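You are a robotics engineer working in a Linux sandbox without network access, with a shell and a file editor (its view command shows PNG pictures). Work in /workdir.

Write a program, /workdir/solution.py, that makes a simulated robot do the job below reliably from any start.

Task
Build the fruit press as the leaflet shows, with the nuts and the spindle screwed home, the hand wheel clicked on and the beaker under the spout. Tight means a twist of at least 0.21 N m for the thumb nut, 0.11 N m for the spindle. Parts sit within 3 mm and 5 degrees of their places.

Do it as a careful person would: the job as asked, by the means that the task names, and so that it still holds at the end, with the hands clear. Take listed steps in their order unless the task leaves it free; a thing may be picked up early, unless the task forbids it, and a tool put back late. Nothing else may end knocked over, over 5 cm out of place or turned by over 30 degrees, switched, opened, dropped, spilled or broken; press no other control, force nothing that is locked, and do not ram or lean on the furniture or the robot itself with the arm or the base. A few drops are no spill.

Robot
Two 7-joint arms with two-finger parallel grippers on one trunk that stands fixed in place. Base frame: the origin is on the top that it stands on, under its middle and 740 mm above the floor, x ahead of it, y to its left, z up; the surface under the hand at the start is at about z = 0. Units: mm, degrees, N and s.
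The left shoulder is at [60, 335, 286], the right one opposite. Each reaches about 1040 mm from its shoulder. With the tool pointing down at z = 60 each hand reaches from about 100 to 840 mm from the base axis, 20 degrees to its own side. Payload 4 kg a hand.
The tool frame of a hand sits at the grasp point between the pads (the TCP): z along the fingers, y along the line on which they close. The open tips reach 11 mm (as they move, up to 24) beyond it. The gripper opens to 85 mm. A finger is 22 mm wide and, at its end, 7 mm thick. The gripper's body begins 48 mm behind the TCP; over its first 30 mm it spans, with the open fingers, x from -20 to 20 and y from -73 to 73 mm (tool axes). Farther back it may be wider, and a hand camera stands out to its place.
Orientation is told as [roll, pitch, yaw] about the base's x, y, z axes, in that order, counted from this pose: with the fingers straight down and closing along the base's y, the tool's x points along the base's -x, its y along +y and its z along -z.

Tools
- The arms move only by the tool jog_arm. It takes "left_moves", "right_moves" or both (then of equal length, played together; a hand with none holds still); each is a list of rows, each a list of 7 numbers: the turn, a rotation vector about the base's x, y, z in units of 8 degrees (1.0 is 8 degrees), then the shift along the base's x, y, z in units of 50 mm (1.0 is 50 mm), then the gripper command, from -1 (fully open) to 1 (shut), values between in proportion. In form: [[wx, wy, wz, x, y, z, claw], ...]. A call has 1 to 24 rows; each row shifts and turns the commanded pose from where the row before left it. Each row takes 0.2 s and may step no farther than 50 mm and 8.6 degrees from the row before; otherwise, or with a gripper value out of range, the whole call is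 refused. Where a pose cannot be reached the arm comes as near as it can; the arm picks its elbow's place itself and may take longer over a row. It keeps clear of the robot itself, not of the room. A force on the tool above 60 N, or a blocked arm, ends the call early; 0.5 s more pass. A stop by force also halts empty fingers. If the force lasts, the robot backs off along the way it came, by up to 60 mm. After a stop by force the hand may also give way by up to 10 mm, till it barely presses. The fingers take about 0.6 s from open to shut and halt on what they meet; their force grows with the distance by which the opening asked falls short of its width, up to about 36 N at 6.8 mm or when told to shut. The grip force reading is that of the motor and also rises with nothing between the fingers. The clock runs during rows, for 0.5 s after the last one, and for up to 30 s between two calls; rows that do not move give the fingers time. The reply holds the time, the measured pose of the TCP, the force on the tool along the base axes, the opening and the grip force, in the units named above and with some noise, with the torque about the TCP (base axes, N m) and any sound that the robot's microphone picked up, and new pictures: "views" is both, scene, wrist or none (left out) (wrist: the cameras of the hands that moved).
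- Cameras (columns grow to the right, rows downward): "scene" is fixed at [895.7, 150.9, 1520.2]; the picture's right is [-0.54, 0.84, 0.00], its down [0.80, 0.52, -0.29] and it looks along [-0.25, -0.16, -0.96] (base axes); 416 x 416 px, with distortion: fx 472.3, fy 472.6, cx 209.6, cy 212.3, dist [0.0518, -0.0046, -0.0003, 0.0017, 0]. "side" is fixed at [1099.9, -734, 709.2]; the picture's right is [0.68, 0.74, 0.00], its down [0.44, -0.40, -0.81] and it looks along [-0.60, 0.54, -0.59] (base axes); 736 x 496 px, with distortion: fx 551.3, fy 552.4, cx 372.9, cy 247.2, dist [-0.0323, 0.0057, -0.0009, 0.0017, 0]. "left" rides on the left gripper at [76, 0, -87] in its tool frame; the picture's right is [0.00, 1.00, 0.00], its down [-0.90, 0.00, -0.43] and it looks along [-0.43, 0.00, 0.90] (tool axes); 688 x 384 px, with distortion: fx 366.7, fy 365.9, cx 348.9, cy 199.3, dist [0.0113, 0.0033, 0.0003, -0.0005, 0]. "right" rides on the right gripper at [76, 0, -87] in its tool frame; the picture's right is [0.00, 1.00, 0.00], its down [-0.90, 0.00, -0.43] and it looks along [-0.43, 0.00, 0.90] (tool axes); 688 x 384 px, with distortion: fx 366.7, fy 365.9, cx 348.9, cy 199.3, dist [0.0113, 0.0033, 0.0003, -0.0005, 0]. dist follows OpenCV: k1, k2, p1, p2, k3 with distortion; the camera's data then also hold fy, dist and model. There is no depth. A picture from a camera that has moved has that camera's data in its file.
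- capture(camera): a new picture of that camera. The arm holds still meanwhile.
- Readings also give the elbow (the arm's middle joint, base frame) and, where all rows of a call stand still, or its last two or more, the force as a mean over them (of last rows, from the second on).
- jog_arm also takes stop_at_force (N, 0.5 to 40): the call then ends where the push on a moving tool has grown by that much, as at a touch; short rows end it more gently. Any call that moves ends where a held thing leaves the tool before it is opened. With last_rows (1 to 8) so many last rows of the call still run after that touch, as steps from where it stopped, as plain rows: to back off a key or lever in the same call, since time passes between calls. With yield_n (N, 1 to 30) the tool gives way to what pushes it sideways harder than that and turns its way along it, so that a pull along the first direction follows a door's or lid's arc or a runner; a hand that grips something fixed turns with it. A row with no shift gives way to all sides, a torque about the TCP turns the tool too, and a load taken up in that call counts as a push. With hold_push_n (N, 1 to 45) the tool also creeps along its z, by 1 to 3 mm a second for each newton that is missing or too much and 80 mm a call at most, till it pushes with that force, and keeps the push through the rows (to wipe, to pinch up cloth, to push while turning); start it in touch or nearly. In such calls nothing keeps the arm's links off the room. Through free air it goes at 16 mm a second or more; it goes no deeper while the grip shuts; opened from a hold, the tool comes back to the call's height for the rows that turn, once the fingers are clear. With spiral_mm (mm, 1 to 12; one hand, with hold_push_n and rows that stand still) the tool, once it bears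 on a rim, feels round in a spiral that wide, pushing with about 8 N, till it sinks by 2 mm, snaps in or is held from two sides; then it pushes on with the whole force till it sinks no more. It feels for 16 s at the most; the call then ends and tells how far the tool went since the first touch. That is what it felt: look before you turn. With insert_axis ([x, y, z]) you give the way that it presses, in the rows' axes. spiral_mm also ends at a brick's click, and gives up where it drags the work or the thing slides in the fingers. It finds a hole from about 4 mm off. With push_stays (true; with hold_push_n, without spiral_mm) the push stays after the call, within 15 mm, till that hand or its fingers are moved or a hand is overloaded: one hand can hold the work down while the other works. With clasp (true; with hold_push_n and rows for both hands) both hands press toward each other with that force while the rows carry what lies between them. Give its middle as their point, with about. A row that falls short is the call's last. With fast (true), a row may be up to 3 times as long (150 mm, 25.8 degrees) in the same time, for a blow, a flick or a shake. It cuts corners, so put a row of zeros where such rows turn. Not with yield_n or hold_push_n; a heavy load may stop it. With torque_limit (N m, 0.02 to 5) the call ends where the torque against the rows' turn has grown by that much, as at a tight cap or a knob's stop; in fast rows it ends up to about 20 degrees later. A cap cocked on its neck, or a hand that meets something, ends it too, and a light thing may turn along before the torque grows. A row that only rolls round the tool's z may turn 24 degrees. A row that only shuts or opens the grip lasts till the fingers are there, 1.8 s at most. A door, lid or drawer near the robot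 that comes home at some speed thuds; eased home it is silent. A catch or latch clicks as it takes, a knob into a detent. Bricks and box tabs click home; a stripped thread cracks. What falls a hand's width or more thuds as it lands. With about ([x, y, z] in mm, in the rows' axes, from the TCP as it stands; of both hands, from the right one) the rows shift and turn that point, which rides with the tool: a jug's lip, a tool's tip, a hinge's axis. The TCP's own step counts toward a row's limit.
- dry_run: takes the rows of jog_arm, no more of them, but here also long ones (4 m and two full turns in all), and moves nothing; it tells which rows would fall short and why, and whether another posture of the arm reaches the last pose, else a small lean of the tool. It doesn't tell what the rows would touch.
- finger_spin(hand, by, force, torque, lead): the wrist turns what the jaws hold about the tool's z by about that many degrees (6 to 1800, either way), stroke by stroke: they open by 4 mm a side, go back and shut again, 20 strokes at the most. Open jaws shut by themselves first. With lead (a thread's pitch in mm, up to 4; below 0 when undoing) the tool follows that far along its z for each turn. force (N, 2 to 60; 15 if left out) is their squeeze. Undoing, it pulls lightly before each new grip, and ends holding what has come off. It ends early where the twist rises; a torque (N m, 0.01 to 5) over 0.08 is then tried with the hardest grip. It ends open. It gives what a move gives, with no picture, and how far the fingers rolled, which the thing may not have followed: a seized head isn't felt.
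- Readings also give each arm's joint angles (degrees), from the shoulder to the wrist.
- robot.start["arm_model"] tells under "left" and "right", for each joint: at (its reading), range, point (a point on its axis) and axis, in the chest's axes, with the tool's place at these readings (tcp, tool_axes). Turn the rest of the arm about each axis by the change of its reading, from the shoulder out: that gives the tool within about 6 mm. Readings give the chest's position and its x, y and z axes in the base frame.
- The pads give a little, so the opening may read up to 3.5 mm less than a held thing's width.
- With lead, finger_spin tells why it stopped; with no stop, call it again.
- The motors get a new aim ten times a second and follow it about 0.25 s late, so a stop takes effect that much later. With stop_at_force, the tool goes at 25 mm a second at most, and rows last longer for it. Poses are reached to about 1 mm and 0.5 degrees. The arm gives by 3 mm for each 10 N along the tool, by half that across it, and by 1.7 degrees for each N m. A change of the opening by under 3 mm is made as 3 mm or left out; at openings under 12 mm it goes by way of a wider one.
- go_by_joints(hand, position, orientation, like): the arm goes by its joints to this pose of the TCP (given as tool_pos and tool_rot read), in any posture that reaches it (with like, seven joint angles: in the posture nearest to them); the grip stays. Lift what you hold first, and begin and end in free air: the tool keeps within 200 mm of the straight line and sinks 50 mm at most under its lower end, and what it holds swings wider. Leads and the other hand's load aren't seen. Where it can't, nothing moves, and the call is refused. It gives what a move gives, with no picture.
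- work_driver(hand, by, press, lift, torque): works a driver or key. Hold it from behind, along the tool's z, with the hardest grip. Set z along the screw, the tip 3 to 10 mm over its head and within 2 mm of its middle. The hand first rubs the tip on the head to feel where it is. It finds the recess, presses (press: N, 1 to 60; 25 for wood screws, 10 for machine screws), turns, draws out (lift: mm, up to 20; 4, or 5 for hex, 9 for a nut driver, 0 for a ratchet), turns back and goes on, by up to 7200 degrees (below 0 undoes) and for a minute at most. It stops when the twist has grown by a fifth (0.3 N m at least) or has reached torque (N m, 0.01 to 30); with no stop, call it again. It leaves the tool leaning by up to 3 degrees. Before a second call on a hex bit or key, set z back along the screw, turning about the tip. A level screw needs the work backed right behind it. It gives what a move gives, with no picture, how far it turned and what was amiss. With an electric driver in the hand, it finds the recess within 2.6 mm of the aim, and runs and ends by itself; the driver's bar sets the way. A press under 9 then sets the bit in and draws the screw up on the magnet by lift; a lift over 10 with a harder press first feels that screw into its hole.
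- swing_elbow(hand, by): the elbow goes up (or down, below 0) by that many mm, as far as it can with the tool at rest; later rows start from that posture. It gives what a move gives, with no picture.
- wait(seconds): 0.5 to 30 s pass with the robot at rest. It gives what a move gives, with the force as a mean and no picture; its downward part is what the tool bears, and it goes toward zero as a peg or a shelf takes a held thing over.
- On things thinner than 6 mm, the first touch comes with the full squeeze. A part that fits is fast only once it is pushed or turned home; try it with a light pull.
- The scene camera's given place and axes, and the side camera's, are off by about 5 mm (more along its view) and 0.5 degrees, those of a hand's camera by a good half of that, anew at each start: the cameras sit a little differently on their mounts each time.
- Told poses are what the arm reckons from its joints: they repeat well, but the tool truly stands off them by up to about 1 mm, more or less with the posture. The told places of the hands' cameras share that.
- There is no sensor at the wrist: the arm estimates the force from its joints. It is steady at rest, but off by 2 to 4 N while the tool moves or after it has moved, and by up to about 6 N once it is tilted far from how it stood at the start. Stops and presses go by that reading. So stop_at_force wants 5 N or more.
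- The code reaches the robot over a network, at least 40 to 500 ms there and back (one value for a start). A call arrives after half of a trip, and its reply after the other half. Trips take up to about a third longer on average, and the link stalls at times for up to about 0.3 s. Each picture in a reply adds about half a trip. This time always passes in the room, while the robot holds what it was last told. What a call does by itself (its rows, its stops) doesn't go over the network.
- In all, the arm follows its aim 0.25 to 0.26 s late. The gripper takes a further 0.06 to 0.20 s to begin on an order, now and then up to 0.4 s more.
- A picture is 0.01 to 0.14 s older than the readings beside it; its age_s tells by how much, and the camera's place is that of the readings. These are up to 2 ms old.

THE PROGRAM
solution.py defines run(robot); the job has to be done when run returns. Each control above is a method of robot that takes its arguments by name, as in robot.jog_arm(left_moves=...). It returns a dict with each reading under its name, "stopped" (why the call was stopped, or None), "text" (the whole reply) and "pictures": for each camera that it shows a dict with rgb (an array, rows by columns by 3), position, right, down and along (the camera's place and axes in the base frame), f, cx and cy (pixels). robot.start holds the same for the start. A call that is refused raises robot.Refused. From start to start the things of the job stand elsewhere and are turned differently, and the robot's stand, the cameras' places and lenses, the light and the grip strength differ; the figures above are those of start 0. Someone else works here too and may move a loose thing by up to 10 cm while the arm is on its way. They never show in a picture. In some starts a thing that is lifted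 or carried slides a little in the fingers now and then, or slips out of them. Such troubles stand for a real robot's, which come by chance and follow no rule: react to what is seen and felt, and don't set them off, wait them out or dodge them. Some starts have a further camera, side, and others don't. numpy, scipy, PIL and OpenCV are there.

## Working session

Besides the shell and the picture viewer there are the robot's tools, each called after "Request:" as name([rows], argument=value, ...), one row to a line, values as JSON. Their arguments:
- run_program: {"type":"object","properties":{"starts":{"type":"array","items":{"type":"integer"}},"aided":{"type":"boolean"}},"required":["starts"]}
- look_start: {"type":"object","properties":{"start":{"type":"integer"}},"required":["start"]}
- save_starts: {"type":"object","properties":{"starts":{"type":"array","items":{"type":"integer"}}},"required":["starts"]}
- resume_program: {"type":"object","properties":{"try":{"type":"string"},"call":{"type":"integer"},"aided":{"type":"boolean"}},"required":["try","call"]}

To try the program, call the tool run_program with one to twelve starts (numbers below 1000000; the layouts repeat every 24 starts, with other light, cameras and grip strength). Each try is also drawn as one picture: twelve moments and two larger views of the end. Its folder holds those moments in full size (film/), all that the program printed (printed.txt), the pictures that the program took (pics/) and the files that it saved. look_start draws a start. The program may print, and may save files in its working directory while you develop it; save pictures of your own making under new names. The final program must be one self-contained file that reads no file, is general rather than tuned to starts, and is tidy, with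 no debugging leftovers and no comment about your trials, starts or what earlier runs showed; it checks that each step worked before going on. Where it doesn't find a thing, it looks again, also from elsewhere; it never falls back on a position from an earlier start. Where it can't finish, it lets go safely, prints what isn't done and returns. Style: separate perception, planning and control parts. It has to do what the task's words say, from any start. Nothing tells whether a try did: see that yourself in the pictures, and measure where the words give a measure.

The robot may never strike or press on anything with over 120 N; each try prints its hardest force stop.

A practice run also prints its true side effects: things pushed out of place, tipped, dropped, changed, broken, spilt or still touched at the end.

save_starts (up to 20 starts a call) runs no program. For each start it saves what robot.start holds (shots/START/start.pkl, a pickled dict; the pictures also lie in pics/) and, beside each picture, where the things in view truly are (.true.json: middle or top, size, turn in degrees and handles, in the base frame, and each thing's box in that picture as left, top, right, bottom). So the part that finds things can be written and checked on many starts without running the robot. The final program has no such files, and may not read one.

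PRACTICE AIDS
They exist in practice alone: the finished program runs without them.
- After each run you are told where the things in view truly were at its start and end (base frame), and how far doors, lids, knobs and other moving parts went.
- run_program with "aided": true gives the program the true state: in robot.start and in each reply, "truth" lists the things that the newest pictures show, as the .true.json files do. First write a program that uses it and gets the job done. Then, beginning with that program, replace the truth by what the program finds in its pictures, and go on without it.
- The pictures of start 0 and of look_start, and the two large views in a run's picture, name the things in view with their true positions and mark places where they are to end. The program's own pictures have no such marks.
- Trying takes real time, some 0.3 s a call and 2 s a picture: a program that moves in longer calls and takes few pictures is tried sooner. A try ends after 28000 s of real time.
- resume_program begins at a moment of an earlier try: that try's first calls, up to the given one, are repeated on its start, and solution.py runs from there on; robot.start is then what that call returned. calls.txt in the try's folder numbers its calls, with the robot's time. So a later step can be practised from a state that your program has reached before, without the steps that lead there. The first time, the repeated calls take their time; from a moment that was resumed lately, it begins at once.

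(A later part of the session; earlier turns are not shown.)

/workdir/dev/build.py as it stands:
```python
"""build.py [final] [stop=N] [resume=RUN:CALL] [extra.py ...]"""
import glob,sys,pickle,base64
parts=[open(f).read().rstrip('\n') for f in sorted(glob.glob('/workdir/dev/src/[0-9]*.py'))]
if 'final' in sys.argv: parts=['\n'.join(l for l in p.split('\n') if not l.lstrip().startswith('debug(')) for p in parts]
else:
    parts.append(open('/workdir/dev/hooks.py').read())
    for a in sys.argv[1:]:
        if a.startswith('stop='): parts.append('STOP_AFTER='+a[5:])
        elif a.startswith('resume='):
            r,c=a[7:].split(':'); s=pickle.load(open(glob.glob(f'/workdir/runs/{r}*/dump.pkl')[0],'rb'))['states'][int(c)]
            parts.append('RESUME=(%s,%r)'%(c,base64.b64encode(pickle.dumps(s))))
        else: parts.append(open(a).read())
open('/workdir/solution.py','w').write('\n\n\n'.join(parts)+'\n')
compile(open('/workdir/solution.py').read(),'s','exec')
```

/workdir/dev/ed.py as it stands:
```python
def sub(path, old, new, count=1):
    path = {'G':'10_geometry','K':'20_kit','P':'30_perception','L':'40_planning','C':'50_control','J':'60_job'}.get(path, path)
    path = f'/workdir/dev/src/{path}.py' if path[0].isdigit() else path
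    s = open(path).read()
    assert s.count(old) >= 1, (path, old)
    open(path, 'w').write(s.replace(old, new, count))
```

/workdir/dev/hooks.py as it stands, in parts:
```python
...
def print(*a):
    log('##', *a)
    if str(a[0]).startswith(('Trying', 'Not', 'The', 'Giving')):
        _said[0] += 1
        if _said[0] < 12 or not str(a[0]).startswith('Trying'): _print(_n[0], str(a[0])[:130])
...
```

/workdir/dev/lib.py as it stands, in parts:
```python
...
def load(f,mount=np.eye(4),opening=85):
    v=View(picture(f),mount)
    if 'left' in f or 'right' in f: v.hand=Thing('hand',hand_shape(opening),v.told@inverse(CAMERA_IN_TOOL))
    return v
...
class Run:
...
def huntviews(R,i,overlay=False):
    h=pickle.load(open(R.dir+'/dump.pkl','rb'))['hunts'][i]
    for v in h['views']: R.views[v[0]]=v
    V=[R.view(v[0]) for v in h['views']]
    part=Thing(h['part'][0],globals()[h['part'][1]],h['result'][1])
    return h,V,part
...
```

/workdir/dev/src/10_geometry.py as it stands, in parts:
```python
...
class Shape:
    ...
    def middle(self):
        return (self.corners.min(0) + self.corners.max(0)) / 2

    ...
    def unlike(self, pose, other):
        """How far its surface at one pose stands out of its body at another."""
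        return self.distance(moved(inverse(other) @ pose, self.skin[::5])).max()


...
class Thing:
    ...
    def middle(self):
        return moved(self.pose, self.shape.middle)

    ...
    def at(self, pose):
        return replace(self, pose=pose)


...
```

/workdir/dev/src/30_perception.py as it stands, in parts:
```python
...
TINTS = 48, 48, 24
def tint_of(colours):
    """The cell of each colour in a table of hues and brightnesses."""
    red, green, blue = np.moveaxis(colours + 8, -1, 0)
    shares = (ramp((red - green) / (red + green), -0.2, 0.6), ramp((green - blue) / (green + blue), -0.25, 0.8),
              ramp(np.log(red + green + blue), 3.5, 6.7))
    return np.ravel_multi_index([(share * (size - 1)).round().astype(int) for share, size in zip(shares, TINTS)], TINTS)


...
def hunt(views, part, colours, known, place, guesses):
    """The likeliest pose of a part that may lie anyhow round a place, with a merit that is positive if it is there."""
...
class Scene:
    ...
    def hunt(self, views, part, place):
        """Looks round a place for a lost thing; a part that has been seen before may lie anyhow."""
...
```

View /tmp/a.png

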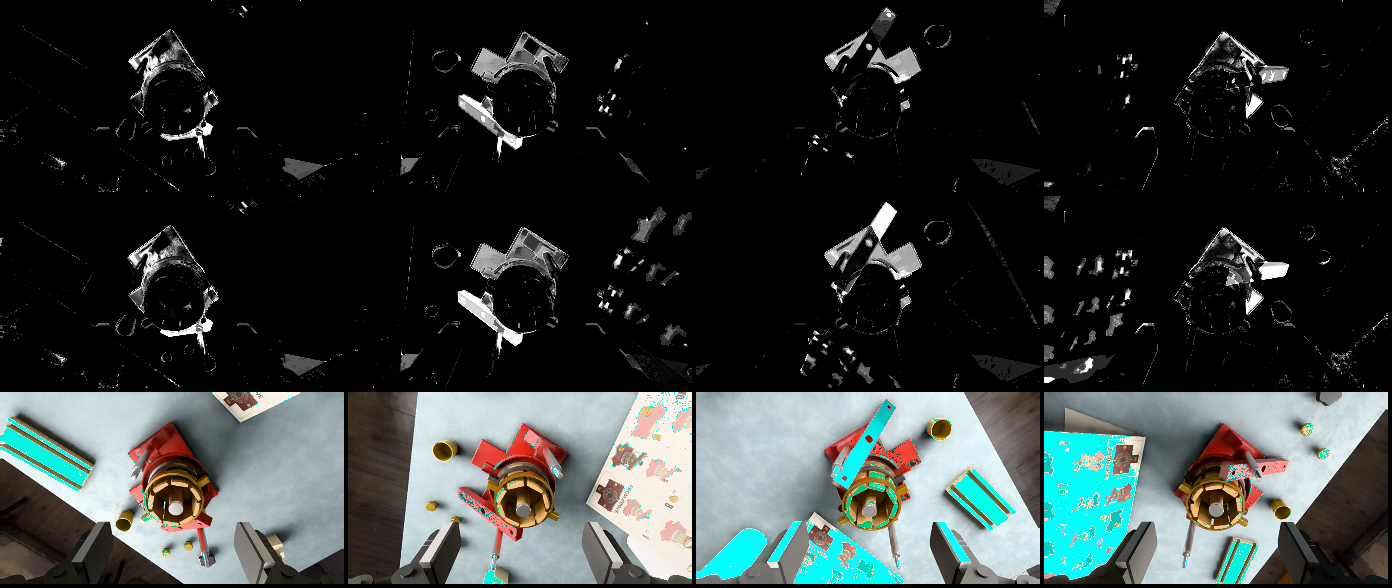

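```bash
cd /workdir/dev; cat > e11.py <<'EOF'
from ed import sub
sub('P', '''    colours = chance.choice(colours, 30000)
    shade, gloss = np.exp(chance.normal(-0.15, 0.35, (len(colours), 1))), chance.exponential(11, (len(colours), 1))
    counts = np.bincount(tint_of(np.minimum(colours * shade + gloss, 255)), minlength=np.prod(TINTS))
''', '''    colours, size = chance.choice(colours, 30000), (30000, 1)
    shade, gloss = np.exp(chance.normal(-0.15, 0.35, size)), chance.exponential(11, size)
    glare = chance.uniform(0, 220, size) * (chance.random(size) < 0.15)
    counts = np.bincount(tint_of(np.minimum(colours * shade + gloss + glare, 255)), minlength=np.prod(TINTS))
''')
sub('P', '''in any shade and gloss."""''', '''in any shade, gloss and glare."""''')
EOF
python3 e11.py; cat > t76.py <<'EOF'
from lib import *
import lib
jobs=[]
for d in sorted(glob.glob('/workdir/runs/0*')):
    if not os.path.exists(d+'/dump.pkl') or '106' in d: continue
    H=pickle.load(open(d+'/dump.pkl','rb')).get('hunts',[])
    jobs+=[(d.split('/')[-1],i) for i in range(min(len(H),5))]
k,n=map(int,sys.argv[1:3]); jobs=jobs[::-1]
print(len(jobs),flush=True)
for name,i in jobs[k::n]:
    try:
        R=Run(name); h,V,part=huntviews(R,i); K=[Thing(n,globals()[sh],p) for n,sh,p in h['known']]
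        p0=Thing(h['part'][0],globals()[h['part'][1]],h['part'][2])
        m,P=lib.hunt(V,p0,h['colours'].astype(np.float32),K,h['place'],h['guesses'])
        m0,P0=h['result']; d=p0.shape.unlike(P,P0)
        print(name,i,p0.name,'old',round(m0),p0.at(P0).middle.round(),round(p0.at(P0).tilt),'new',round(m),p0.at(P).middle.round(),round(p0.at(P).tilt),'DIFF' if (m>0)!=(m0>0) or m>0 and d>3 else '',flush=True)
    except Exception as e: print(name,i,'ERR',e,flush=True)
EOF
export OMP_NUM_THREADS=1; python3 fake.py 0 7; python3 build.py; nohup python3 t76.py 0 2 > /tmp/h0.txt 2>&1 & 
cd /workdir/dev; OMP_NUM_THREADS=1 nohup python3 t76.py 1 2 > /tmp/h1.txt 2>&1 &
sleep 100; cat /tmp/h0.txt /tmp/h1.txt
```

```text
0 cal5:base stRe10 stRe0 stR0 stR0 stR0 stR0 stR6 stR6 cal5:base blL6 brR6 plR0 beR0 nuR0 nuR0 spL0 whR0 beR17 | calls 245 t 623 [718. 107. 130.] cpu 57
7 cal5:base stLe30 stLe20 stL16 stL16 stL6 stL12 stL0 stL0 blL6 brL6 plL0 beL0 nuL0 nuL0 spL0 whL0 beL17 | calls 235 t 585 [721. 109. 128.] cpu 39
83
020_start98 0 black hoop old 327 [545. 496.   8.] 0 new 327 [545. 496.   8.] 0 
020_start102 0 brass hoop old 278 [439.  33.   8.] 0 new 280 [439.  33.   8.] 0 
020_start101 0 plunger old 190 [484. -27.  52.] 0 new 187 [484. -27.  52.] 0 
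020_start100 0 stave old 59 [588. 271. 126.] 0 new 59 [588. 271. 126.] 0 
018_start91 2 beam old 380 [708. 678.  10.] 180 new 379 [708. 678.  10.] 180 
83
020_start103 0 wheel old 106 [537. 532.  14.] 0 new 106 [537. 532.  14.] 0 
020_start101 1 plunger old 180 [484. -27.  51.] 0 new 179 [484. -27.  51.] 0 
020_start100 1 brass hoop old 284 [534.  -7.   8.] 0 new 283 [534.  -7.   8.] 0 
018_start96 0 brass hoop old 214 [ 474. -315.    7.] 0 new 214 [ 474. -315.    7.] 0 
018_start91 1 beam old 352 [722. 677.  10.] 0 new 352 [722. 677.  10.] 180 
```

Request:
run_program(starts=[108,109,110,111,112,113,114,115,116,117,118,119])

```text
start 108: the program ran to its end; ended at 1472 s after 336 calls; force stops 0; side effects: none; picture: runs/021_start108/film.png
truly, at the start (base frame, mm): fruit press base middle [545.0, 257.0, 123.0], turned 91.0 degrees; stave middle [707.0, -129.0, 57.0], turned -96.0 degrees; stave middle [712.0, -77.0, 57.0], turned -96.0 degrees; stave middle [718.0, -25.0, 57.0], turned -96.0 degrees; stave middle [723.0, 27.0, 57.0], turned -96.0 degrees; stave middle [652.0, -123.0, 57.0], turned -96.0 degrees; stave middle [657.0, -71.0, 57.0], turned -96.0 degrees; stave middle [662.0, -20.0, 57.0], turned -96.0 degrees; stave middle [667.0, 32.0, 57.0], turned -96.0 degrees; black hoop middle [486.0, 477.0, 8.0], turned 95.0 degrees; brass hoop middle [499.0, 33.0, 8.0], turned 80.0 degrees; plunger middle [558.0, -160.0, 51.0], turned 58.0 degrees; cross beam middle [733.0, 557.0, 10.0], turned 91.0 degrees; juice beaker middle [737.0, 279.0, 24.0], turned 115.0 degrees; thumb nut middle [635.0, 411.0, 12.0], turned 95.0 degrees; thumb nut middle [608.0, 517.0, 12.0], turned 80.0 degrees
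truly, at the end (base frame, mm): fruit press base middle [545.0, 257.0, 123.0], turned 91.0 degrees; stave middle [516.0, 206.0, 127.0], turned -179.0 degrees; stave middle [515.0, 307.0, 127.0], turned 1.0 degrees; stave middle [566.0, 258.0, 127.0], turned -88.0 degrees; stave middle [550.0, 293.0, 127.0], turned -44.0 degrees; stave middle [464.0, 255.0, 127.0], turned 91.0 degrees; stave middle [552.0, 221.0, 127.0], turned -134.0 degrees; stave middle [478.0, 291.0, 127.0], turned 46.0 degrees; stave middle [480.0, 219.0, 127.0], turned 137.0 degrees; black hoop middle [515.0, 256.0, 118.0], turned 91.0 degrees; brass hoop middle [515.0, 256.0, 162.0], turned 91.0 degrees; plunger middle [516.0, 256.0, 141.0], turned 89.0 degrees; cross beam middle [515.0, 256.0, 225.0], turned -89.0 degrees; juice beaker middle [621.0, 258.0, 36.0], turned 26.0 degrees; thumb nut middle [518.0, 154.0, 247.0], turned 39.0 degrees; thumb nut middle [513.0, 358.0, 247.0], turned 39.0 degrees
336 The press is built.
built 17 calls 336 real 3264 cpu 152

start 109: the program ran to its end; ended at 1498 s after 349 calls; force stops 0; side effects: none; picture: runs/021_start109/film.png
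truly, at the start (base frame, mm): fruit press base middle [532.0, 249.0, 123.0], turned 93.0 degrees; stave middle [733.0, -117.0, 57.0], turned -78.0 degrees; stave middle [722.0, -66.0, 57.0], turned -78.0 degrees; stave middle [711.0, -15.0, 57.0], turned -78.0 degrees; stave middle [699.0, 36.0, 57.0], turned -78.0 degrees; stave middle [678.0, -129.0, 57.0], turned -78.0 degrees; stave middle [667.0, -78.0, 57.0], turned -78.0 degrees; stave middle [656.0, -27.0, 57.0], turned -78.0 degrees; stave middle [645.0, 23.0, 57.0], turned -78.0 degrees; black hoop middle [470.0, 501.0, 8.0], turned 83.0 degrees; brass hoop middle [481.0, 22.0, 8.0], turned 86.0 degrees; plunger middle [551.0, -115.0, 51.0], turned 78.0 degrees; cross beam middle [739.0, 586.0, 10.0], turned 93.0 degrees; juice beaker middle [724.0, 294.0, 24.0], turned 90.0 degrees; thumb nut middle [628.0, 436.0, 12.0], turned 67.0 degrees; thumb nut middle [658.0, 511.0, 12.0], turned 120.0 degrees
truly, at the end (base frame, mm): fruit press base middle [532.0, 249.0, 123.0], turned 93.0 degrees; stave middle [506.0, 196.0, 127.0], turned -177.0 degrees; stave middle [500.0, 297.0, 127.0], turned 4.0 degrees; stave middle [452.0, 243.0, 127.0], turned 93.0 degrees; stave middle [541.0, 213.0, 127.0], turned -132.0 degrees; stave middle [554.0, 250.0, 127.0], turned -87.0 degrees; stave middle [537.0, 285.0, 127.0], turned -42.0 degrees; stave middle [465.0, 280.0, 127.0], turned 47.0 degrees; stave middle [469.0, 208.0, 127.0], turned 138.0 degrees; black hoop middle [502.0, 246.0, 118.0], turned 93.0 degrees; brass hoop middle [503.0, 246.0, 162.0], turned 93.0 degrees; plunger middle [504.0, 246.0, 141.0], turned 112.0 degrees; cross beam middle [503.0, 246.0, 225.0], turned 93.0 degrees; juice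 beaker middle [608.0, 253.0, 36.0], turned -176.0 degrees; thumb nut middle [497.0, 349.0, 247.0], turned 31.0 degrees; thumb nut middle [509.0, 145.0, 247.0], turned 53.0 degrees
215 Trying again, as the beam is not where it should be.
349 The press is built.
built 17 calls 349 real 3385 cpu 176

start 110: the program ran to its end; ended at 1367 s after 331 calls; force stops 0; side effects: none; picture: runs/021_start110/film.png
truly, at the start (base frame, mm): fruit press base middle [496.0, 248.0, 123.0], turned 96.0 degrees; stave middle [723.0, -146.0, 57.0], turned -90.0 degrees; stave middle [723.0, -94.0, 57.0], turned -90.0 degrees; stave middle [724.0, -42.0, 57.0], turned -90.0 degrees; stave middle [724.0, 10.0, 57.0], turned -90.0 degrees; stave middle [667.0, -146.0, 57.0], turned -90.0 degrees; stave middle [667.0, -94.0, 57.0], turned -90.0 degrees; stave middle [668.0, -42.0, 57.0], turned -90.0 degrees; stave middle [668.0, 10.0, 57.0], turned -90.0 degrees; black hoop middle [495.0, 497.0, 8.0], turned 102.0 degrees; brass hoop middle [514.0, 18.0, 8.0], turned 80.0 degrees; plunger middle [518.0, -123.0, 51.0], turned 65.0 degrees; cross beam middle [750.0, 524.0, 10.0], turned 90.0 degrees; juice beaker middle [685.0, 233.0, 24.0], turned 113.0 degrees; thumb nut middle [657.0, 366.0, 12.0], turned 82.0 degrees; thumb nut middle [647.0, 453.0, 12.0], turned 126.0 degrees
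truly, at the end (base frame, mm): fruit press base middle [496.0, 248.0, 123.0], turned 96.0 degrees; stave middle [472.0, 194.0, 127.0], turned -174.0 degrees; stave middle [461.0, 295.0, 127.0], turned 6.0 degrees; stave middle [417.0, 239.0, 127.0], turned 96.0 degrees; stave middle [507.0, 213.0, 127.0], turned -129.0 degrees; stave middle [518.0, 251.0, 127.0], turned -83.0 degrees; stave middle [499.0, 284.0, 127.0], turned -39.0 degrees; stave middle [427.0, 277.0, 127.0], turned 51.0 degrees; stave middle [435.0, 205.0, 127.0], turned 142.0 degrees; black hoop middle [466.0, 244.0, 118.0], turned 96.0 degrees; brass hoop middle [467.0, 244.0, 162.0], turned 96.0 degrees; plunger middle [468.0, 244.0, 141.0], turned 101.0 degrees; cross beam middle [467.0, 244.0, 225.0], turned -84.0 degrees; juice beaker middle [572.0, 257.0, 36.0], turned -166.0 degrees; thumb nut middle [456.0, 347.0, 247.0], turned 62.0 degrees; thumb nut middle [478.0, 144.0, 247.0], turned 62.0 degrees
331 The press is built.
built 17 calls 331 real 3356 cpu 156

start 111: the program ran to its end; ended at 1344 s after 333 calls; force stops 0; side effects: none; picture: runs/021_start111/film.png
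truly, at the start (base frame, mm): fruit press base middle [564.0, 253.0, 123.0], turned 90.0 degrees; stave middle [737.0, -80.0, 57.0], turned -85.0 degrees; stave middle [732.0, -28.0, 57.0], turned -85.0 degrees; stave middle [727.0, 24.0, 57.0], turned -85.0 degrees; stave middle [723.0, 76.0, 57.0], turned -85.0 degrees; stave middle [681.0, -85.0, 57.0], turned -85.0 degrees; stave middle [676.0, -33.0, 57.0], turned -85.0 degrees; stave middle [672.0, 19.0, 57.0], turned -85.0 degrees; stave middle [667.0, 71.0, 57.0], turned -85.0 degrees; black hoop middle [467.0, 499.0, 8.0], turned 87.0 degrees; brass hoop middle [514.0, 39.0, 8.0], turned 98.0 degrees; plunger middle [489.0, -113.0, 51.0], turned 87.0 degrees; cross beam middle [729.0, 522.0, 10.0], turned 98.0 degrees; juice beaker middle [737.0, 353.0, 24.0], turned 72.0 degrees; thumb nut middle [628.0, 421.0, 12.0], turned 118.0 degrees; thumb nut middle [611.0, 481.0, 12.0], turned 113.0 degrees
truly, at the end (base frame, mm): fruit press base middle [564.0, 253.0, 123.0], turned 90.0 degrees; stave middle [534.0, 202.0, 127.0], turned -180.0 degrees; stave middle [534.0, 304.0, 127.0], turned 0.0 degrees; stave middle [483.0, 253.0, 127.0], turned 90.0 degrees; stave middle [570.0, 217.0, 127.0], turned -135.0 degrees; stave middle [585.0, 253.0, 127.0], turned -90.0 degrees; stave middle [570.0, 289.0, 127.0], turned -44.0 degrees; stave middle [498.0, 289.0, 127.0], turned 45.0 degrees; stave middle [498.0, 217.0, 127.0], turned 136.0 degrees; black hoop middle [534.0, 253.0, 118.0], turned 90.0 degrees; brass hoop middle [534.0, 253.0, 162.0], turned 90.0 degrees; plunger middle [535.0, 253.0, 141.0], turned 117.0 degrees; cross beam middle [535.0, 253.0, 225.0], turned -90.0 degrees; juice beaker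 middle [639.0, 253.0, 36.0], turned -18.0 degrees; thumb nut middle [534.0, 151.0, 247.0], turned 59.0 degrees; thumb nut middle [534.0, 355.0, 247.0], turned 70.0 degrees
333 The press is built.
built 17 calls 333 real 3157 cpu 161

start 112: the program ran to its end; ended at 1647 s after 391 calls; force stops 0; side effects: none; picture: runs/021_start112/film.png
truly, at the start (base frame, mm): fruit press base middle [561.0, 258.0, 123.0], turned 100.0 degrees; stave middle [698.0, -122.0, 57.0], turned -101.0 degrees; stave middle [707.0, -71.0, 57.0], turned -101.0 degrees; stave middle [717.0, -20.0, 57.0], turned -101.0 degrees; stave middle [726.0, 32.0, 57.0], turned -101.0 degrees; stave middle [642.0, -111.0, 57.0], turned -101.0 degrees; stave middle [652.0, -60.0, 57.0], turned -101.0 degrees; stave middle [662.0, -9.0, 57.0], turned -101.0 degrees; stave middle [671.0, 42.0, 57.0], turned -101.0 degrees; black hoop middle [475.0, 499.0, 8.0], turned 84.0 degrees; brass hoop middle [512.0, 33.0, 8.0], turned 100.0 degrees; plunger middle [554.0, -153.0, 51.0], turned 99.0 degrees; cross beam middle [749.0, 511.0, 10.0], turned 84.0 degrees; juice beaker middle [738.0, 306.0, 24.0], turned 114.0 degrees; thumb nut middle [604.0, 451.0, 12.0], turned 55.0 degrees; thumb nut middle [669.0, 491.0, 12.0], turned 83.0 degrees
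truly, at the end (base frame, mm): fruit press base middle [561.0, 258.0, 123.0], turned 100.0 degrees; stave middle [541.0, 203.0, 127.0], turned -170.0 degrees; stave middle [523.0, 304.0, 127.0], turned 10.0 degrees; stave middle [582.0, 262.0, 127.0], turned -80.0 degrees; stave middle [503.0, 211.0, 127.0], turned 146.0 degrees; stave middle [482.0, 244.0, 127.0], turned 100.0 degrees; stave middle [561.0, 295.0, 127.0], turned -35.0 degrees; stave middle [574.0, 224.0, 127.0], turned -125.0 degrees; stave middle [490.0, 282.0, 127.0], turned 55.0 degrees; black hoop middle [532.0, 253.0, 118.0], turned 100.0 degrees; brass hoop middle [532.0, 253.0, 162.0], turned 100.0 degrees; plunger middle [533.0, 253.0, 141.0], turned 106.0 degrees; cross beam middle [532.0, 252.0, 225.0], turned -80.0 degrees; juice beaker middle [636.0, 270.0, 36.0], turned 65.0 degrees; thumb nut middle [514.0, 354.0, 247.0], turned 8.0 degrees; thumb nut middle [550.0, 153.0, 247.0], turned 21.0 degrees
183 Trying again, as the black hoop did not come along with the fingers.
235 Trying again, as the plunger did not come along with the fingers.
261 Trying again, as the plunger is not where it should be.
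391 The press is built.
built 17 calls 391 real 3903 cpu 225

start 113: the program ran to its end; ended at 1416 s after 366 calls; force stops 0; side effects: none; picture: runs/021_start113/film.png
truly, at the start (base frame, mm): fruit press base middle [555.0, 248.0, 123.0], turned 84.0 degrees; stave middle [743.0, -137.0, 57.0], turned -74.0 degrees; stave middle [729.0, -87.0, 57.0], turned -74.0 degrees; stave middle [714.0, -37.0, 57.0], turned -74.0 degrees; stave middle [700.0, 12.0, 57.0], turned -74.0 degrees; stave middle [689.0, -153.0, 57.0], turned -74.0 degrees; stave middle [675.0, -103.0, 57.0], turned -74.0 degrees; stave middle [661.0, -53.0, 57.0], turned -74.0 degrees; stave middle [646.0, -3.0, 57.0], turned -74.0 degrees; black hoop middle [437.0, 500.0, 8.0], turned 96.0 degrees; brass hoop middle [514.0, 35.0, 8.0], turned 96.0 degrees; plunger middle [551.0, -100.0, 51.0], turned 75.0 degrees; cross beam middle [726.0, 555.0, 10.0], turned 81.0 degrees; juice beaker middle [741.0, 236.0, 24.0], turned 116.0 degrees; thumb nut middle [610.0, 466.0, 12.0], turned 70.0 degrees; thumb nut middle [560.0, 521.0, 12.0], turned 69.0 degrees
truly, at the end (base frame, mm): fruit press base middle [556.0, 248.0, 123.0], turned 84.0 degrees; stave middle [487.0, 219.0, 127.0], turned 129.0 degrees; stave middle [531.0, 301.0, 127.0], turned -6.0 degrees; stave middle [476.0, 256.0, 127.0], turned 84.0 degrees; stave middle [565.0, 283.0, 127.0], turned -51.0 degrees; stave middle [521.0, 201.0, 127.0], turned 174.0 degrees; stave middle [577.0, 245.0, 127.0], turned -96.0 degrees; stave middle [558.0, 211.0, 127.0], turned -141.0 degrees; stave middle [494.0, 290.0, 127.0], turned 38.0 degrees; black hoop middle [527.0, 251.0, 118.0], turned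 84.0 degrees; brass hoop middle [527.0, 251.0, 162.0], turned 84.0 degrees; plunger middle [527.0, 250.0, 141.0], turned 114.0 degrees; cross beam middle [527.0, 250.0, 225.0], turned -96.0 degrees; juice beaker middle [632.0, 240.0, 36.0], turned -146.0 degrees; thumb nut middle [516.0, 149.0, 247.0], turned 10.0 degrees; thumb nut middle [536.0, 352.0, 247.0], turned 38.0 degrees
366 The press is built.
built 17 calls 366 real 3481 cpu 167

start 114: the program ran to its end; ended at 1454 s after 351 calls; force stops 0; side effects: none; picture: runs/021_start114/film.png
truly, at the start (base frame, mm): fruit press base middle [521.0, 264.0, 123.0], turned 91.0 degrees; stave middle [738.0, -12.0, 57.0], turned -98.0 degrees; stave middle [745.0, 40.0, 57.0], turned -98.0 degrees; stave middle [752.0, 91.0, 57.0], turned -98.0 degrees; stave middle [760.0, 143.0, 57.0], turned -98.0 degrees; stave middle [682.0, -4.0, 57.0], turned -98.0 degrees; stave middle [690.0, 47.0, 57.0], turned -98.0 degrees; stave middle [697.0, 99.0, 57.0], turned -98.0 degrees; stave middle [704.0, 150.0, 57.0], turned -98.0 degrees; black hoop middle [492.0, 501.0, 8.0], turned 78.0 degrees; brass hoop middle [523.0, 39.0, 8.0], turned 89.0 degrees; plunger middle [656.0, -114.0, 51.0], turned 75.0 degrees; cross beam middle [743.0, 541.0, 10.0], turned 85.0 degrees; juice beaker middle [731.0, 243.0, 24.0], turned 117.0 degrees; thumb nut middle [679.0, 409.0, 12.0], turned 82.0 degrees; thumb nut middle [628.0, 510.0, 12.0], turned 104.0 degrees
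truly, at the end (base frame, mm): fruit press base middle [521.0, 264.0, 123.0], turned 91.0 degrees; stave middle [493.0, 213.0, 127.0], turned -179.0 degrees; stave middle [492.0, 315.0, 127.0], turned 1.0 degrees; stave middle [543.0, 264.0, 127.0], turned -89.0 degrees; stave middle [457.0, 227.0, 127.0], turned 136.0 degrees; stave middle [441.0, 263.0, 127.0], turned 91.0 degrees; stave middle [527.0, 300.0, 127.0], turned -44.0 degrees; stave middle [529.0, 228.0, 127.0], turned -133.0 degrees; stave middle [456.0, 299.0, 127.0], turned 46.0 degrees; black hoop middle [492.0, 263.0, 118.0], turned 91.0 degrees; brass hoop middle [492.0, 263.0, 162.0], turned 91.0 degrees; plunger middle [492.0, 264.0, 141.0], turned 46.0 degrees; cross beam middle [493.0, 264.0, 225.0], turned -89.0 degrees; juice beaker middle [598.0, 265.0, 36.0], turned 29.0 degrees; thumb nut middle [494.0, 162.0, 247.0], turned 28.0 degrees; thumb nut middle [490.0, 366.0, 247.0], turned 65.0 degrees
351 The press is built.
built 17 calls 351 real 3220 cpu 161

start 115: the program ran to its end; ended at 1447 s after 368 calls; force stops 0; side effects: none; picture: runs/021_start115/film.png
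truly, at the start (base frame, mm): fruit press base middle [561.0, 251.0, 123.0], turned 83.0 degrees; stave middle [756.0, -121.0, 57.0], turned -80.0 degrees; stave middle [747.0, -70.0, 57.0], turned -80.0 degrees; stave middle [738.0, -19.0, 57.0], turned -80.0 degrees; stave middle [728.0, 32.0, 57.0], turned -80.0 degrees; stave middle [701.0, -131.0, 57.0], turned -80.0 degrees; stave middle [691.0, -80.0, 57.0], turned -80.0 degrees; stave middle [682.0, -29.0, 57.0], turned -80.0 degrees; stave middle [673.0, 23.0, 57.0], turned -80.0 degrees; black hoop middle [493.0, 487.0, 8.0], turned 94.0 degrees; brass hoop middle [480.0, 25.0, 8.0], turned 105.0 degrees; plunger middle [497.0, -142.0, 51.0], turned 68.0 degrees; cross beam middle [736.0, 588.0, 10.0], turned 79.0 degrees; juice beaker middle [731.0, 268.0, 24.0], turned 80.0 degrees; thumb nut middle [733.0, 421.0, 12.0], turned 109.0 degrees; thumb nut middle [647.0, 418.0, 12.0], turned 84.0 degrees
truly, at the end (base frame, mm): fruit press base middle [561.0, 251.0, 123.0], turned 83.0 degrees; stave middle [526.0, 204.0, 127.0], turned 173.0 degrees; stave middle [538.0, 305.0, 127.0], turned -7.0 degrees; stave middle [481.0, 261.0, 127.0], turned 83.0 degrees; stave middle [563.0, 214.0, 127.0], turned -142.0 degrees; stave middle [583.0, 249.0, 127.0], turned -97.0 degrees; stave middle [572.0, 286.0, 127.0], turned -52.0 degrees; stave middle [500.0, 295.0, 127.0], turned 38.0 degrees; stave middle [492.0, 224.0, 127.0], turned 128.0 degrees; black hoop middle [532.0, 255.0, 118.0], turned 83.0 degrees; brass hoop middle [532.0, 255.0, 162.0], turned 84.0 degrees; plunger middle [533.0, 255.0, 141.0], turned 106.0 degrees; cross beam middle [532.0, 255.0, 225.0], turned -97.0 degrees; juice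 beaker middle [637.0, 242.0, 36.0], turned 162.0 degrees; thumb nut middle [520.0, 154.0, 247.0], turned 61.0 degrees; thumb nut middle [544.0, 356.0, 247.0], turned 52.0 degrees
184 Trying again, as the left arm was stopped: stopped in row 5 (left hand): the held thing left the tool; the commanded pose is now t
368 The press is built.
built 17 calls 368 real 3198 cpu 178

start 116: the program ran to its end; ended at 1393 s after 330 calls; force stops 0; side effects: none; picture: runs/021_start116/film.png
truly, at the start (base frame, mm): fruit press base middle [557.0, 230.0, 123.0], turned 90.0 degrees; stave middle [734.0, -91.0, 57.0], turned -91.0 degrees; stave middle [735.0, -39.0, 57.0], turned -91.0 degrees; stave middle [736.0, 13.0, 57.0], turned -91.0 degrees; stave middle [737.0, 65.0, 57.0], turned -91.0 degrees; stave middle [678.0, -90.0, 57.0], turned -91.0 degrees; stave middle [679.0, -38.0, 57.0], turned -91.0 degrees; stave middle [680.0, 14.0, 57.0], turned -91.0 degrees; stave middle [681.0, 66.0, 57.0], turned -91.0 degrees; black hoop middle [466.0, 451.0, 8.0], turned 97.0 degrees; brass hoop middle [560.0, 19.0, 8.0], turned 91.0 degrees; plunger middle [580.0, -137.0, 51.0], turned 103.0 degrees; cross beam middle [747.0, 582.0, 10.0], turned 90.0 degrees; juice beaker middle [726.0, 317.0, 24.0], turned 111.0 degrees; thumb nut middle [667.0, 420.0, 12.0], turned 65.0 degrees; thumb nut middle [600.0, 450.0, 12.0], turned 124.0 degrees
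truly, at the end (base frame, mm): fruit press base middle [557.0, 230.0, 123.0], turned 90.0 degrees; stave middle [528.0, 179.0, 127.0], turned 180.0 degrees; stave middle [528.0, 280.0, 127.0], turned 0.0 degrees; stave middle [477.0, 230.0, 127.0], turned 90.0 degrees; stave middle [564.0, 266.0, 127.0], turned -46.0 degrees; stave middle [579.0, 229.0, 127.0], turned -90.0 degrees; stave middle [564.0, 193.0, 127.0], turned -135.0 degrees; stave middle [492.0, 266.0, 127.0], turned 45.0 degrees; stave middle [492.0, 194.0, 127.0], turned 135.0 degrees; black hoop middle [528.0, 229.0, 118.0], turned 89.0 degrees; brass hoop middle [528.0, 229.0, 162.0], turned 89.0 degrees; plunger middle [529.0, 230.0, 141.0], turned 133.0 degrees; cross beam middle [529.0, 229.0, 225.0], turned 90.0 degrees; juice beaker middle [633.0, 230.0, 36.0], turned -159.0 degrees; thumb nut middle [528.0, 128.0, 247.0], turned -8.0 degrees; thumb nut middle [528.0, 332.0, 247.0], turned -94.0 degrees
330 The press is built.
built 17 calls 330 real 3097 cpu 152

start 117: the program ran to its end; ended at 1543 s after 369 calls; force stops 0; side effects: none; picture: runs/021_start117/film.png
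truly, at the start (base frame, mm): fruit press base middle [532.0, 257.0, 123.0], turned 100.0 degrees; stave middle [697.0, -153.0, 57.0], turned -93.0 degrees; stave middle [700.0, -102.0, 57.0], turned -93.0 degrees; stave middle [703.0, -50.0, 57.0], turned -93.0 degrees; stave middle [705.0, 2.0, 57.0], turned -93.0 degrees; stave middle [641.0, -151.0, 57.0], turned -93.0 degrees; stave middle [644.0, -99.0, 57.0], turned -93.0 degrees; stave middle [647.0, -47.0, 57.0], turned -93.0 degrees; stave middle [649.0, 5.0, 57.0], turned -93.0 degrees; black hoop middle [453.0, 497.0, 8.0], turned 98.0 degrees; brass hoop middle [504.0, 26.0, 8.0], turned 84.0 degrees; plunger middle [404.0, -104.0, 51.0], turned 98.0 degrees; cross beam middle [716.0, 513.0, 10.0], turned 85.0 degrees; juice beaker middle [731.0, 307.0, 24.0], turned 91.0 degrees; thumb nut middle [603.0, 472.0, 12.0], turned 95.0 degrees; thumb nut middle [577.0, 556.0, 12.0], turned 87.0 degrees
truly, at the end (base frame, mm): fruit press base middle [532.0, 257.0, 123.0], turned 100.0 degrees; stave middle [512.0, 202.0, 127.0], turned -170.0 degrees; stave middle [495.0, 302.0, 127.0], turned 10.0 degrees; stave middle [453.0, 244.0, 127.0], turned 100.0 degrees; stave middle [545.0, 223.0, 127.0], turned -125.0 degrees; stave middle [553.0, 261.0, 127.0], turned -80.0 degrees; stave middle [532.0, 294.0, 127.0], turned -36.0 degrees; stave middle [462.0, 282.0, 127.0], turned 55.0 degrees; stave middle [474.0, 211.0, 127.0], turned 145.0 degrees; black hoop middle [503.0, 253.0, 118.0], turned 100.0 degrees; brass hoop middle [504.0, 252.0, 162.0], turned 100.0 degrees; plunger middle [504.0, 252.0, 141.0], turned 156.0 degrees; cross beam middle [504.0, 251.0, 225.0], turned -80.0 degrees;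 juice beaker middle [608.0, 270.0, 36.0], turned -170.0 degrees; thumb nut middle [486.0, 353.0, 247.0], turned 62.0 degrees; thumb nut middle [521.0, 152.0, 247.0], turned 12.0 degrees
202 Trying again, as the left arm was stopped: stopped in row 21 (left hand): the held thing left the tool; the commanded pose is now 
274 Trying again, as the nut is not where it should be.
369 The press is built.
built 17 calls 369 real 3387 cpu 196

start 118: the program ran to its end; ended at 1559 s after 369 calls; force stops 0; side effects: none; picture: runs/021_start118/film.png
truly, at the start (base frame, mm): fruit press base middle [564.0, 254.0, 123.0], turned 95.0 degrees; stave middle [699.0, -141.0, 57.0], turned -101.0 degrees; stave middle [709.0, -90.0, 57.0], turned -101.0 degrees; stave middle [720.0, -39.0, 57.0], turned -101.0 degrees; stave middle [730.0, 12.0, 57.0], turned -101.0 degrees; stave middle [644.0, -130.0, 57.0], turned -101.0 degrees; stave middle [655.0, -79.0, 57.0], turned -101.0 degrees; stave middle [665.0, -28.0, 57.0], turned -101.0 degrees; stave middle [675.0, 23.0, 57.0], turned -101.0 degrees; black hoop middle [507.0, 485.0, 8.0], turned 90.0 degrees; brass hoop middle [510.0, 17.0, 8.0], turned 89.0 degrees; plunger middle [475.0, -139.0, 51.0], turned 91.0 degrees; cross beam middle [750.0, 571.0, 10.0], turned 97.0 degrees; juice beaker middle [755.0, 330.0, 24.0], turned 81.0 degrees; thumb nut middle [708.0, 418.0, 12.0], turned 85.0 degrees; thumb nut middle [663.0, 514.0, 12.0], turned 61.0 degrees
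truly, at the end (base frame, mm): fruit press base middle [564.0, 255.0, 123.0], turned 95.0 degrees; stave middle [539.0, 201.0, 127.0], turned -175.0 degrees; stave middle [530.0, 303.0, 127.0], turned 5.0 degrees; stave middle [585.0, 256.0, 127.0], turned -85.0 degrees; stave middle [502.0, 213.0, 127.0], turned 140.0 degrees; stave middle [484.0, 247.0, 127.0], turned 95.0 degrees; stave middle [567.0, 291.0, 127.0], turned -40.0 degrees; stave middle [573.0, 220.0, 127.0], turned -129.0 degrees; stave middle [495.0, 285.0, 127.0], turned 50.0 degrees; black hoop middle [533.0, 252.0, 118.0], turned 95.0 degrees; brass hoop middle [535.0, 253.0, 162.0], turned 95.0 degrees; plunger middle [534.0, 252.0, 141.0], turned 139.0 degrees; cross beam middle [535.0, 252.0, 225.0], turned 95.0 degrees; juice beaker middle [639.0, 261.0, 36.0], turned -19.0 degrees; thumb nut middle [543.0, 150.0, 247.0], turned 13.0 degrees; thumb nut middle [525.0, 354.0, 247.0], turned 28.0 degrees
218 Trying again, as the left arm was stopped: stopped in row 5 (left hand): the held thing left the tool; the commanded pose is now t
369 The press is built.
built 17 calls 369 real 3458 cpu 186

start 119: the program ran to its end; ended at 1607 s after 405 calls; force stops 0; side effects: none; picture: runs/021_start119/film.png
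truly, at the start (base frame, mm): fruit press base middle [575.0, 263.0, 123.0], turned 87.0 degrees; stave middle [697.0, -132.0, 57.0], turned -99.0 degrees; stave middle [705.0, -81.0, 57.0], turned -99.0 degrees; stave middle [714.0, -30.0, 57.0], turned -99.0 degrees; stave middle [722.0, 22.0, 57.0], turned -99.0 degrees; stave middle [642.0, -123.0, 57.0], turned -99.0 degrees; stave middle [650.0, -72.0, 57.0], turned -99.0 degrees; stave middle [659.0, -20.0, 57.0], turned -99.0 degrees; stave middle [667.0, 31.0, 57.0], turned -99.0 degrees; black hoop middle [522.0, 471.0, 8.0], turned 87.0 degrees; brass hoop middle [525.0, 30.0, 8.0], turned 90.0 degrees; plunger middle [512.0, -129.0, 51.0], turned 92.0 degrees; cross beam middle [728.0, 528.0, 10.0], turned 80.0 degrees; juice beaker middle [739.0, 312.0, 24.0], turned 79.0 degrees; thumb nut middle [643.0, 439.0, 12.0], turned 81.0 degrees; thumb nut middle [640.0, 516.0, 12.0], turned 101.0 degrees
truly, at the end (base frame, mm): fruit press base middle [575.0, 263.0, 123.0], turned 87.0 degrees; stave middle [543.0, 214.0, 127.0], turned 177.0 degrees; stave middle [548.0, 316.0, 127.0], turned -3.0 degrees; stave middle [596.0, 262.0, 127.0], turned -93.0 degrees; stave middle [507.0, 230.0, 127.0], turned 133.0 degrees; stave middle [495.0, 267.0, 127.0], turned 87.0 degrees; stave middle [583.0, 299.0, 127.0], turned -48.0 degrees; stave middle [579.0, 227.0, 127.0], turned -138.0 degrees; stave middle [511.0, 303.0, 127.0], turned 42.0 degrees; black hoop middle [545.0, 265.0, 118.0], turned 88.0 degrees; brass hoop middle [545.0, 265.0, 162.0], turned 87.0 degrees; plunger middle [546.0, 265.0, 141.0], turned 145.0 degrees; cross beam middle [545.0, 265.0, 225.0], turned -92.0 degrees; juice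 beaker middle [651.0, 260.0, 36.0], turned 2.0 degrees; thumb nut middle [551.0, 367.0, 247.0], turned 36.0 degrees; thumb nut middle [540.0, 163.0, 247.0], turned 41.0 degrees
205 Trying again, as the left arm was stopped: stopped in row 5 (left hand): the held thing left the tool; the commanded pose is now t
236 Trying again, as the plunger is not where it should be.
252 Trying again, as the left arm was stopped: stopped in row 11 (left hand): the held thing left the tool; the commanded pose is now 
405 The press is built.
built 17 calls 405 real 3615 cpu 219
```

```bash
cat /tmp/h0.txt /tmp/h1.txt | grep -c old; grep -h -e DIFF -e ERR /tmp/h0.txt /tmp/h1.txt; pgrep -f t76; cd /workdir/runs; ls 021_start108 021_start108/film; for d in 021_*; do echo == $d; grep -e "finger" -e " fin" $d/log.txt | grep -v "^##" | sed -e 's/ p\[.*w/ w/' | cut -c1-260 | head -0; grep -e "seated" -e "LOSE" $d/log.txt | grep -v stave | cut -c1-100 | tr '\n' ';'; echo; done
```

```text
83
015_start57 1 stave old 97 [394. 140.  16.] 90 new 42 [389. 138.  13.] 92 DIFF
015_start53 1 stave old 72 [744. 124.  56.] 0 new 36 [682.   6.  67.] 27 DIFF
015_start55 2 stave old 22 [243.  67.  31.] 113 new -11 [250.  28.  49.] 101 DIFF
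015_start53 2 stave old 53 [729.  21.  56.] 0 new -5 [669.  29.  59.] 5 DIFF
015_start53 0 stave old 61 [688. 131.  56.] 0 new 14 [682.   5.  66.] 27 DIFF
015_start52 1 stave old 108 [659. -41.  60.] 18 new -28 [475. 234. 109.] 106 DIFF
021_start108:
calls.txt
dump.pkl
film
film.png
log.txt
pics
printed.txt
solution.py

021_start108/film:
00_0s.png
01_82s.png
02_108s.png
03_168s.png
04_242s.png
05_306s.png
06_438s.png
07_544s.png
08_780s.png
09_1140s.png
10_1324s.png
11_1472s.png
== 021_start108
## seated black hoop True [-0.7 -0.1 -0.2] [-0.3 -0.6 -0.2];## seated brass hoop True [-0.2 -0.3 -0.2] [ 0.2 -1.3  0.4];## seated plunger True [1.  0.3 1. ] [ 0.1  0.2 -0. ];## seated beam True [-0.3 -0.6  2.4] [-1.5  0.3  0.1];## seated nut True [ 0.5 -0.3 -0. ] [-1.2 -0.5 -0. ];## seated nut True [0.5 0.3 0.6] [ 0.1 -0.5  0. ];## seated spindle True [-0.5 -0.4 -0.4] [-0.2  0.3 -0. ];## seated wheel True [-0.2 -0.5 -0.5] [ 0.  -0.3 -0.4];## seated beaker True [ 0.1 -0.5  1. ] [-0.1 -0.4 -0. ];
== 021_start109
## seated black hoop True [-0.1 -0.2  0.1] [-0.7  0.5 -0.4];## seated brass hoop True [-0.1 -0.6 -0.2] [ 0.3 -0.7 -0.7];## seated plunger True [ 0.4 -0.1  0.2] [0.  0.2 0. ];   LOSE beam [738.8 588.5  10. ];## seated beam True [ 0.3 -0.6  0.9] [-0.7  0.   0.4];## seated nut True [-0.4  0.5  0.6] [-0.5 -0.2  0. ];## seated nut True [-0.8  0.2 -0.3] [-0.  -0.2 -0. ];## seated spindle True [-0.3 -0.3 -0.2] [-0.   0.7  0. ];## seated wheel True [ 0.2  0.  -0.2] [ 0.1 -0.3 -1.9];## seated beaker True [-0.2 -0.1  0.6] [-0.1 -0.1 -0. ];
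== 021_start110
## seated black hoop True [-1.  -0.5 -0.3] [-0.1  0.5 -0.2];## seated brass hoop True [-0.2 -1.5  0. ] [ 0.2 -0.7 -0.1];## seated plunger True [ 0.7 -0.3 -0.2] [-0.1  0.1 -0. ];## seated beam True [ 0.  -0.6  2.2] [-0.9  0.2 -0.1];## seated nut True [-0.9  0.8 -0.9] [-0.5 -0.2  0. ];## seated nut True [-0.6  0.5 -0. ] [-0.3 -0.   0. ];## seated spindle True [-0.4 -0.3 -0.3] [-0.2  0.7 -0. ];## seated wheel True [ 0.2 -0.4  0.1] [-0.1 -0.8 -1.7];## seated beaker True [0.8 0.1 1.2] [-0.1 -0.1 -0. ];
== 021_start111
## seated black hoop True [0.5 0.6 0.5] [ 0.1 -0.6  0.1];## seated brass hoop True [-0.1 -0.4  0.1] [0.6 0.3 0. ];## seated plunger True [1.2 0.2 1.4] [-0.  -0.4 -0. ];## seated beam True [ 0.5 -0.9  2.7] [-1.2  0.3  0.4];## seated nut True [-0.7 -0.1  0.8] [-0.2 -0.6  0. ];## seated nut True [ 0.1 -0.3  0.3] [ 0.1 -0.8  0. ];## seated spindle True [-0.3 -0.2  0.1] [ 0.1  0.9 -0. ];## seated wheel True [ 0.5  0.5 -0.5] [-0.3 -0.6 -0.3];## seated beaker True [-0.1 -0.3  1.2] [ 0.1 -0.2  0. ];
== 021_start112
   LOSE black hoop [474.5 499.1   7.6];## seated black hoop True [0.3 0.2 0.2] [-0.1  0.4 -0.2];## seated brass hoop True [ 0.2 -0.6 -0.2] [-0.2 -0.6 -0.1];   LOSE plunger [ 554.3 -152.5   51. ];## seated plunger False [0. 0. 0.] [0. 0. 0.];   LOSE plunger [532.3 253.5 141. ];## seated beam True [-0.1 -0.  -1.6] [ 0.5 -0.1  0.1];## seated nut True [ 0.4 -0.1  0.4] [-0.6 -0.3  0. ];## seated nut True [-0.6  0.4  0.9] [-0.4 -0.1 -0. ];## seated spindle True [-0.3 -0.4  0.6] [0.2 0.8 0. ];## seated wheel True [ 0.  -0.5 -0.1] [-0.  -0.6 -1.1];## seated beaker True [ 0.2 -0.3  1. ] [ 0.1 -0.2 -0. ];
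== 021_start113
## seated black hoop True [0.6 0.4 0.2] [ 0.1  0.2 -0.2];## seated brass hoop True [ 0.6 -0.4 -0.6] [-0.3 -1.  -0.2];## seated plunger True [ 0.6 -0.6  0.2] [-0.1  0.1 -0. ];## seated beam True [ 0.  -0.3 -1.8] [ 0.3 -0.4  0.2];## seated nut True [-0.3  0.2  0.1] [-0.5 -0.2  0. ];## seated nut True [-0.1  0.7  0.3] [-0.1 -0.7 -0. ];## seated spindle True [-0.3 -0.2  0.1] [ 0.   0.9 -0. ];## seated wheel True [ 0.1 -0.5 -0.5] [ 0.  -0.4 -1.4];## seated beaker True [0.5 0.1 0.7] [-0.2 -0.1  0. ];
== 021_start114
## seated black hoop True [ 0.4 -0.4 -0. ] [-0.2  0.5 -0.1];## seated brass hoop True [-0.9 -0.8 -0.1] [ 0.4 -2.1 -0.3];## seated plunger True [0.4 0.5 0.4] [0.2 0.1 0. ];## seated beam True [ 0.8 -0.2  2.2] [-0.8  0.1  0. ];## seated nut True [-0.5  0.1 -0.4] [ 0.  -0.4  0. ];## seated nut True [-1.  -0.1 -0.4] [-0.4 -0.6  0. ];## seated spindle True [-0.1  0.3  0.1] [ 0.4  0.9 -0. ];## seated wheel True [ 0.3  0.1 -0.3] [-0.  -0.5 -1.5];## seated beaker True [-0.1 -0.1 -0.1] [-0.  -0.1  0. ];
== 021_start115
   LOSE black hoop [492.1 486.  116.5];## seated black hoop True [-0.3  0.5 -1.1] [ 0.1 -0.5  0.7];## seated brass hoop True [ 0.2 -0.1 -0.3] [-0.1 -1.4  0.4];## seated plunger True [ 0.8 -0.5  1. ] [-0.2 -0.  -0. ];## seated beam True [0.2 0.1 2.1] [-1.6  0.6  0.1];## seated nut True [-0.3 -0.2 -0.1] [-0.5 -0.5  0. ];## seated nut True [ 0.4  0.3 -0.1] [ 0.1 -0.5  0. ];## seated spindle True [-0.1 -0.   0.5] [-0.   0.9 -0. ];## seated wheel True [ 0.   0.3 -1.2] [ 0.  -0.3 -1.5];## seated beaker True [0.2 0.5 0.2] [ 0.3 -0.3 -0. ];
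== 021_start116
## seated black hoop True [-0.4 -0.  -0.4] [-0.1 -0.   0. ];## seated brass hoop True [ 0.7 -0.6  0.2] [-0.5  0.7  0. ];## seated plunger True [ 1.1 -0.4  0.9] [ 0.1  0.  -0. ];## seated beam True [ 0.2 -1.   0.3] [-0.4  0.3  0.3];## seated nut True [-0.1  0.1  0.4] [-0.1  0.   0. ];## seated nut True [-0.9  0.5 -0.2] [ 0.3 -0.3 -0. ];## seated spindle True [-0.3 -0.6  0.3] [ 0.3  0.8 -0. ];## seated wheel True [ 0.2 -0.5 -0.2] [-0.  -0.6  0.6];## seated beaker True [-0.2  0.5  0.8] [-0.1 -0.1  0. ];
== 021_start117
## seated black hoop True [-0.4  0.7 -0.5] [ 0.2 -0.   0.1];## seated brass hoop True [ 0.3 -0.3  0. ] [0.  0.8 0.2];   LOSE plunger [443.6  40.3 218.2];## seated plunger True [ 0.7 -0.2  0.4] [0.1 0.2 0. ];## seated beam True [ 0.3 -1.3  2.2] [-1.   0.2  0.2];## seated nut True [ 0.2 -0.5 -0.1] [-1.2 -0.6 -0. ];   LOSE nut [602.5 472.8  12. ];## seated nut True [-0.   0.2  0.1] [-0.  -0.1 -0. ];## seated spindle True [-0.4 -0.5  0.4] [ 0.2  0.9 -0. ];## seated wheel True [-0.1 -0.3 -0.2] [ 0.  -0.3 -1.8];## seated beaker True [0.6 0.5 0.9] [ 0.1 -0.3  0. ];
== 021_start118
## seated black hoop True [-0.5  0.3  0.6] [-0.1  0.2 -0.2];## seated brass hoop True [ 0.1  0.5 -0.6] [-0.4  0.3  0.3];   LOSE plunger [ 475.4 -138.6   99.2];## seated plunger True [-0.1 -0.4  0.4] [ 0.1  0.3 -0. ];## seated beam True [ 0.2 -1.1  0.5] [-0.5  0.   0.4];## seated nut True [ 0.3 -0.6  0.4] [-0.4 -0.4 -0. ];## seated nut True [-0.2 -0.2  0. ] [ 0.1 -0.1 -0. ];## seated spindle True [-0.2  0.   0.1] [0.1 0.5 0. ];## seated wheel True [ 0.6 -0.2 -0.1] [ 0.  -0.3 -0. ];## seated beaker True [-0.1 -0.3  1. ] [ 0.  -0.1  0. ];
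== 021_start119
## seated black hoop True [ 0.2 -0.1  0.2] [0.1 0.1 0.3];   LOSE brass hoop [524.4  29.7 116.3];## seated brass hoop True [-0.5  0.1  0. ] [ 0.3 -0.8  0. ];   LOSE plunger [ 512.8 -130.7   51. ];   LOSE plunger [533.6 -99.1  98.8];## seated plunger True [1.1 0.  0.3] [ 0.  -0.3 -0. ];## seated beam True [ 0.3 -0.9  1.8] [-1.   0.   0.4];## seated nut True [-0.5  0.1  0.7] [ 0.  -0.2  0. ];## seated nut True [0.4 0.  0.4] [ 0.4 -0.2  0. ];## seated spindle True [-0.7 -0.2  0.2] [ 0.   0.9 -0. ];## seated wheel True [ 0.1 -0.2 -0.4] [-0.  -0.5 -0.7];## seated beaker True [0.2 0.1 0.9] [-0.  -0.1 -0. ];
```

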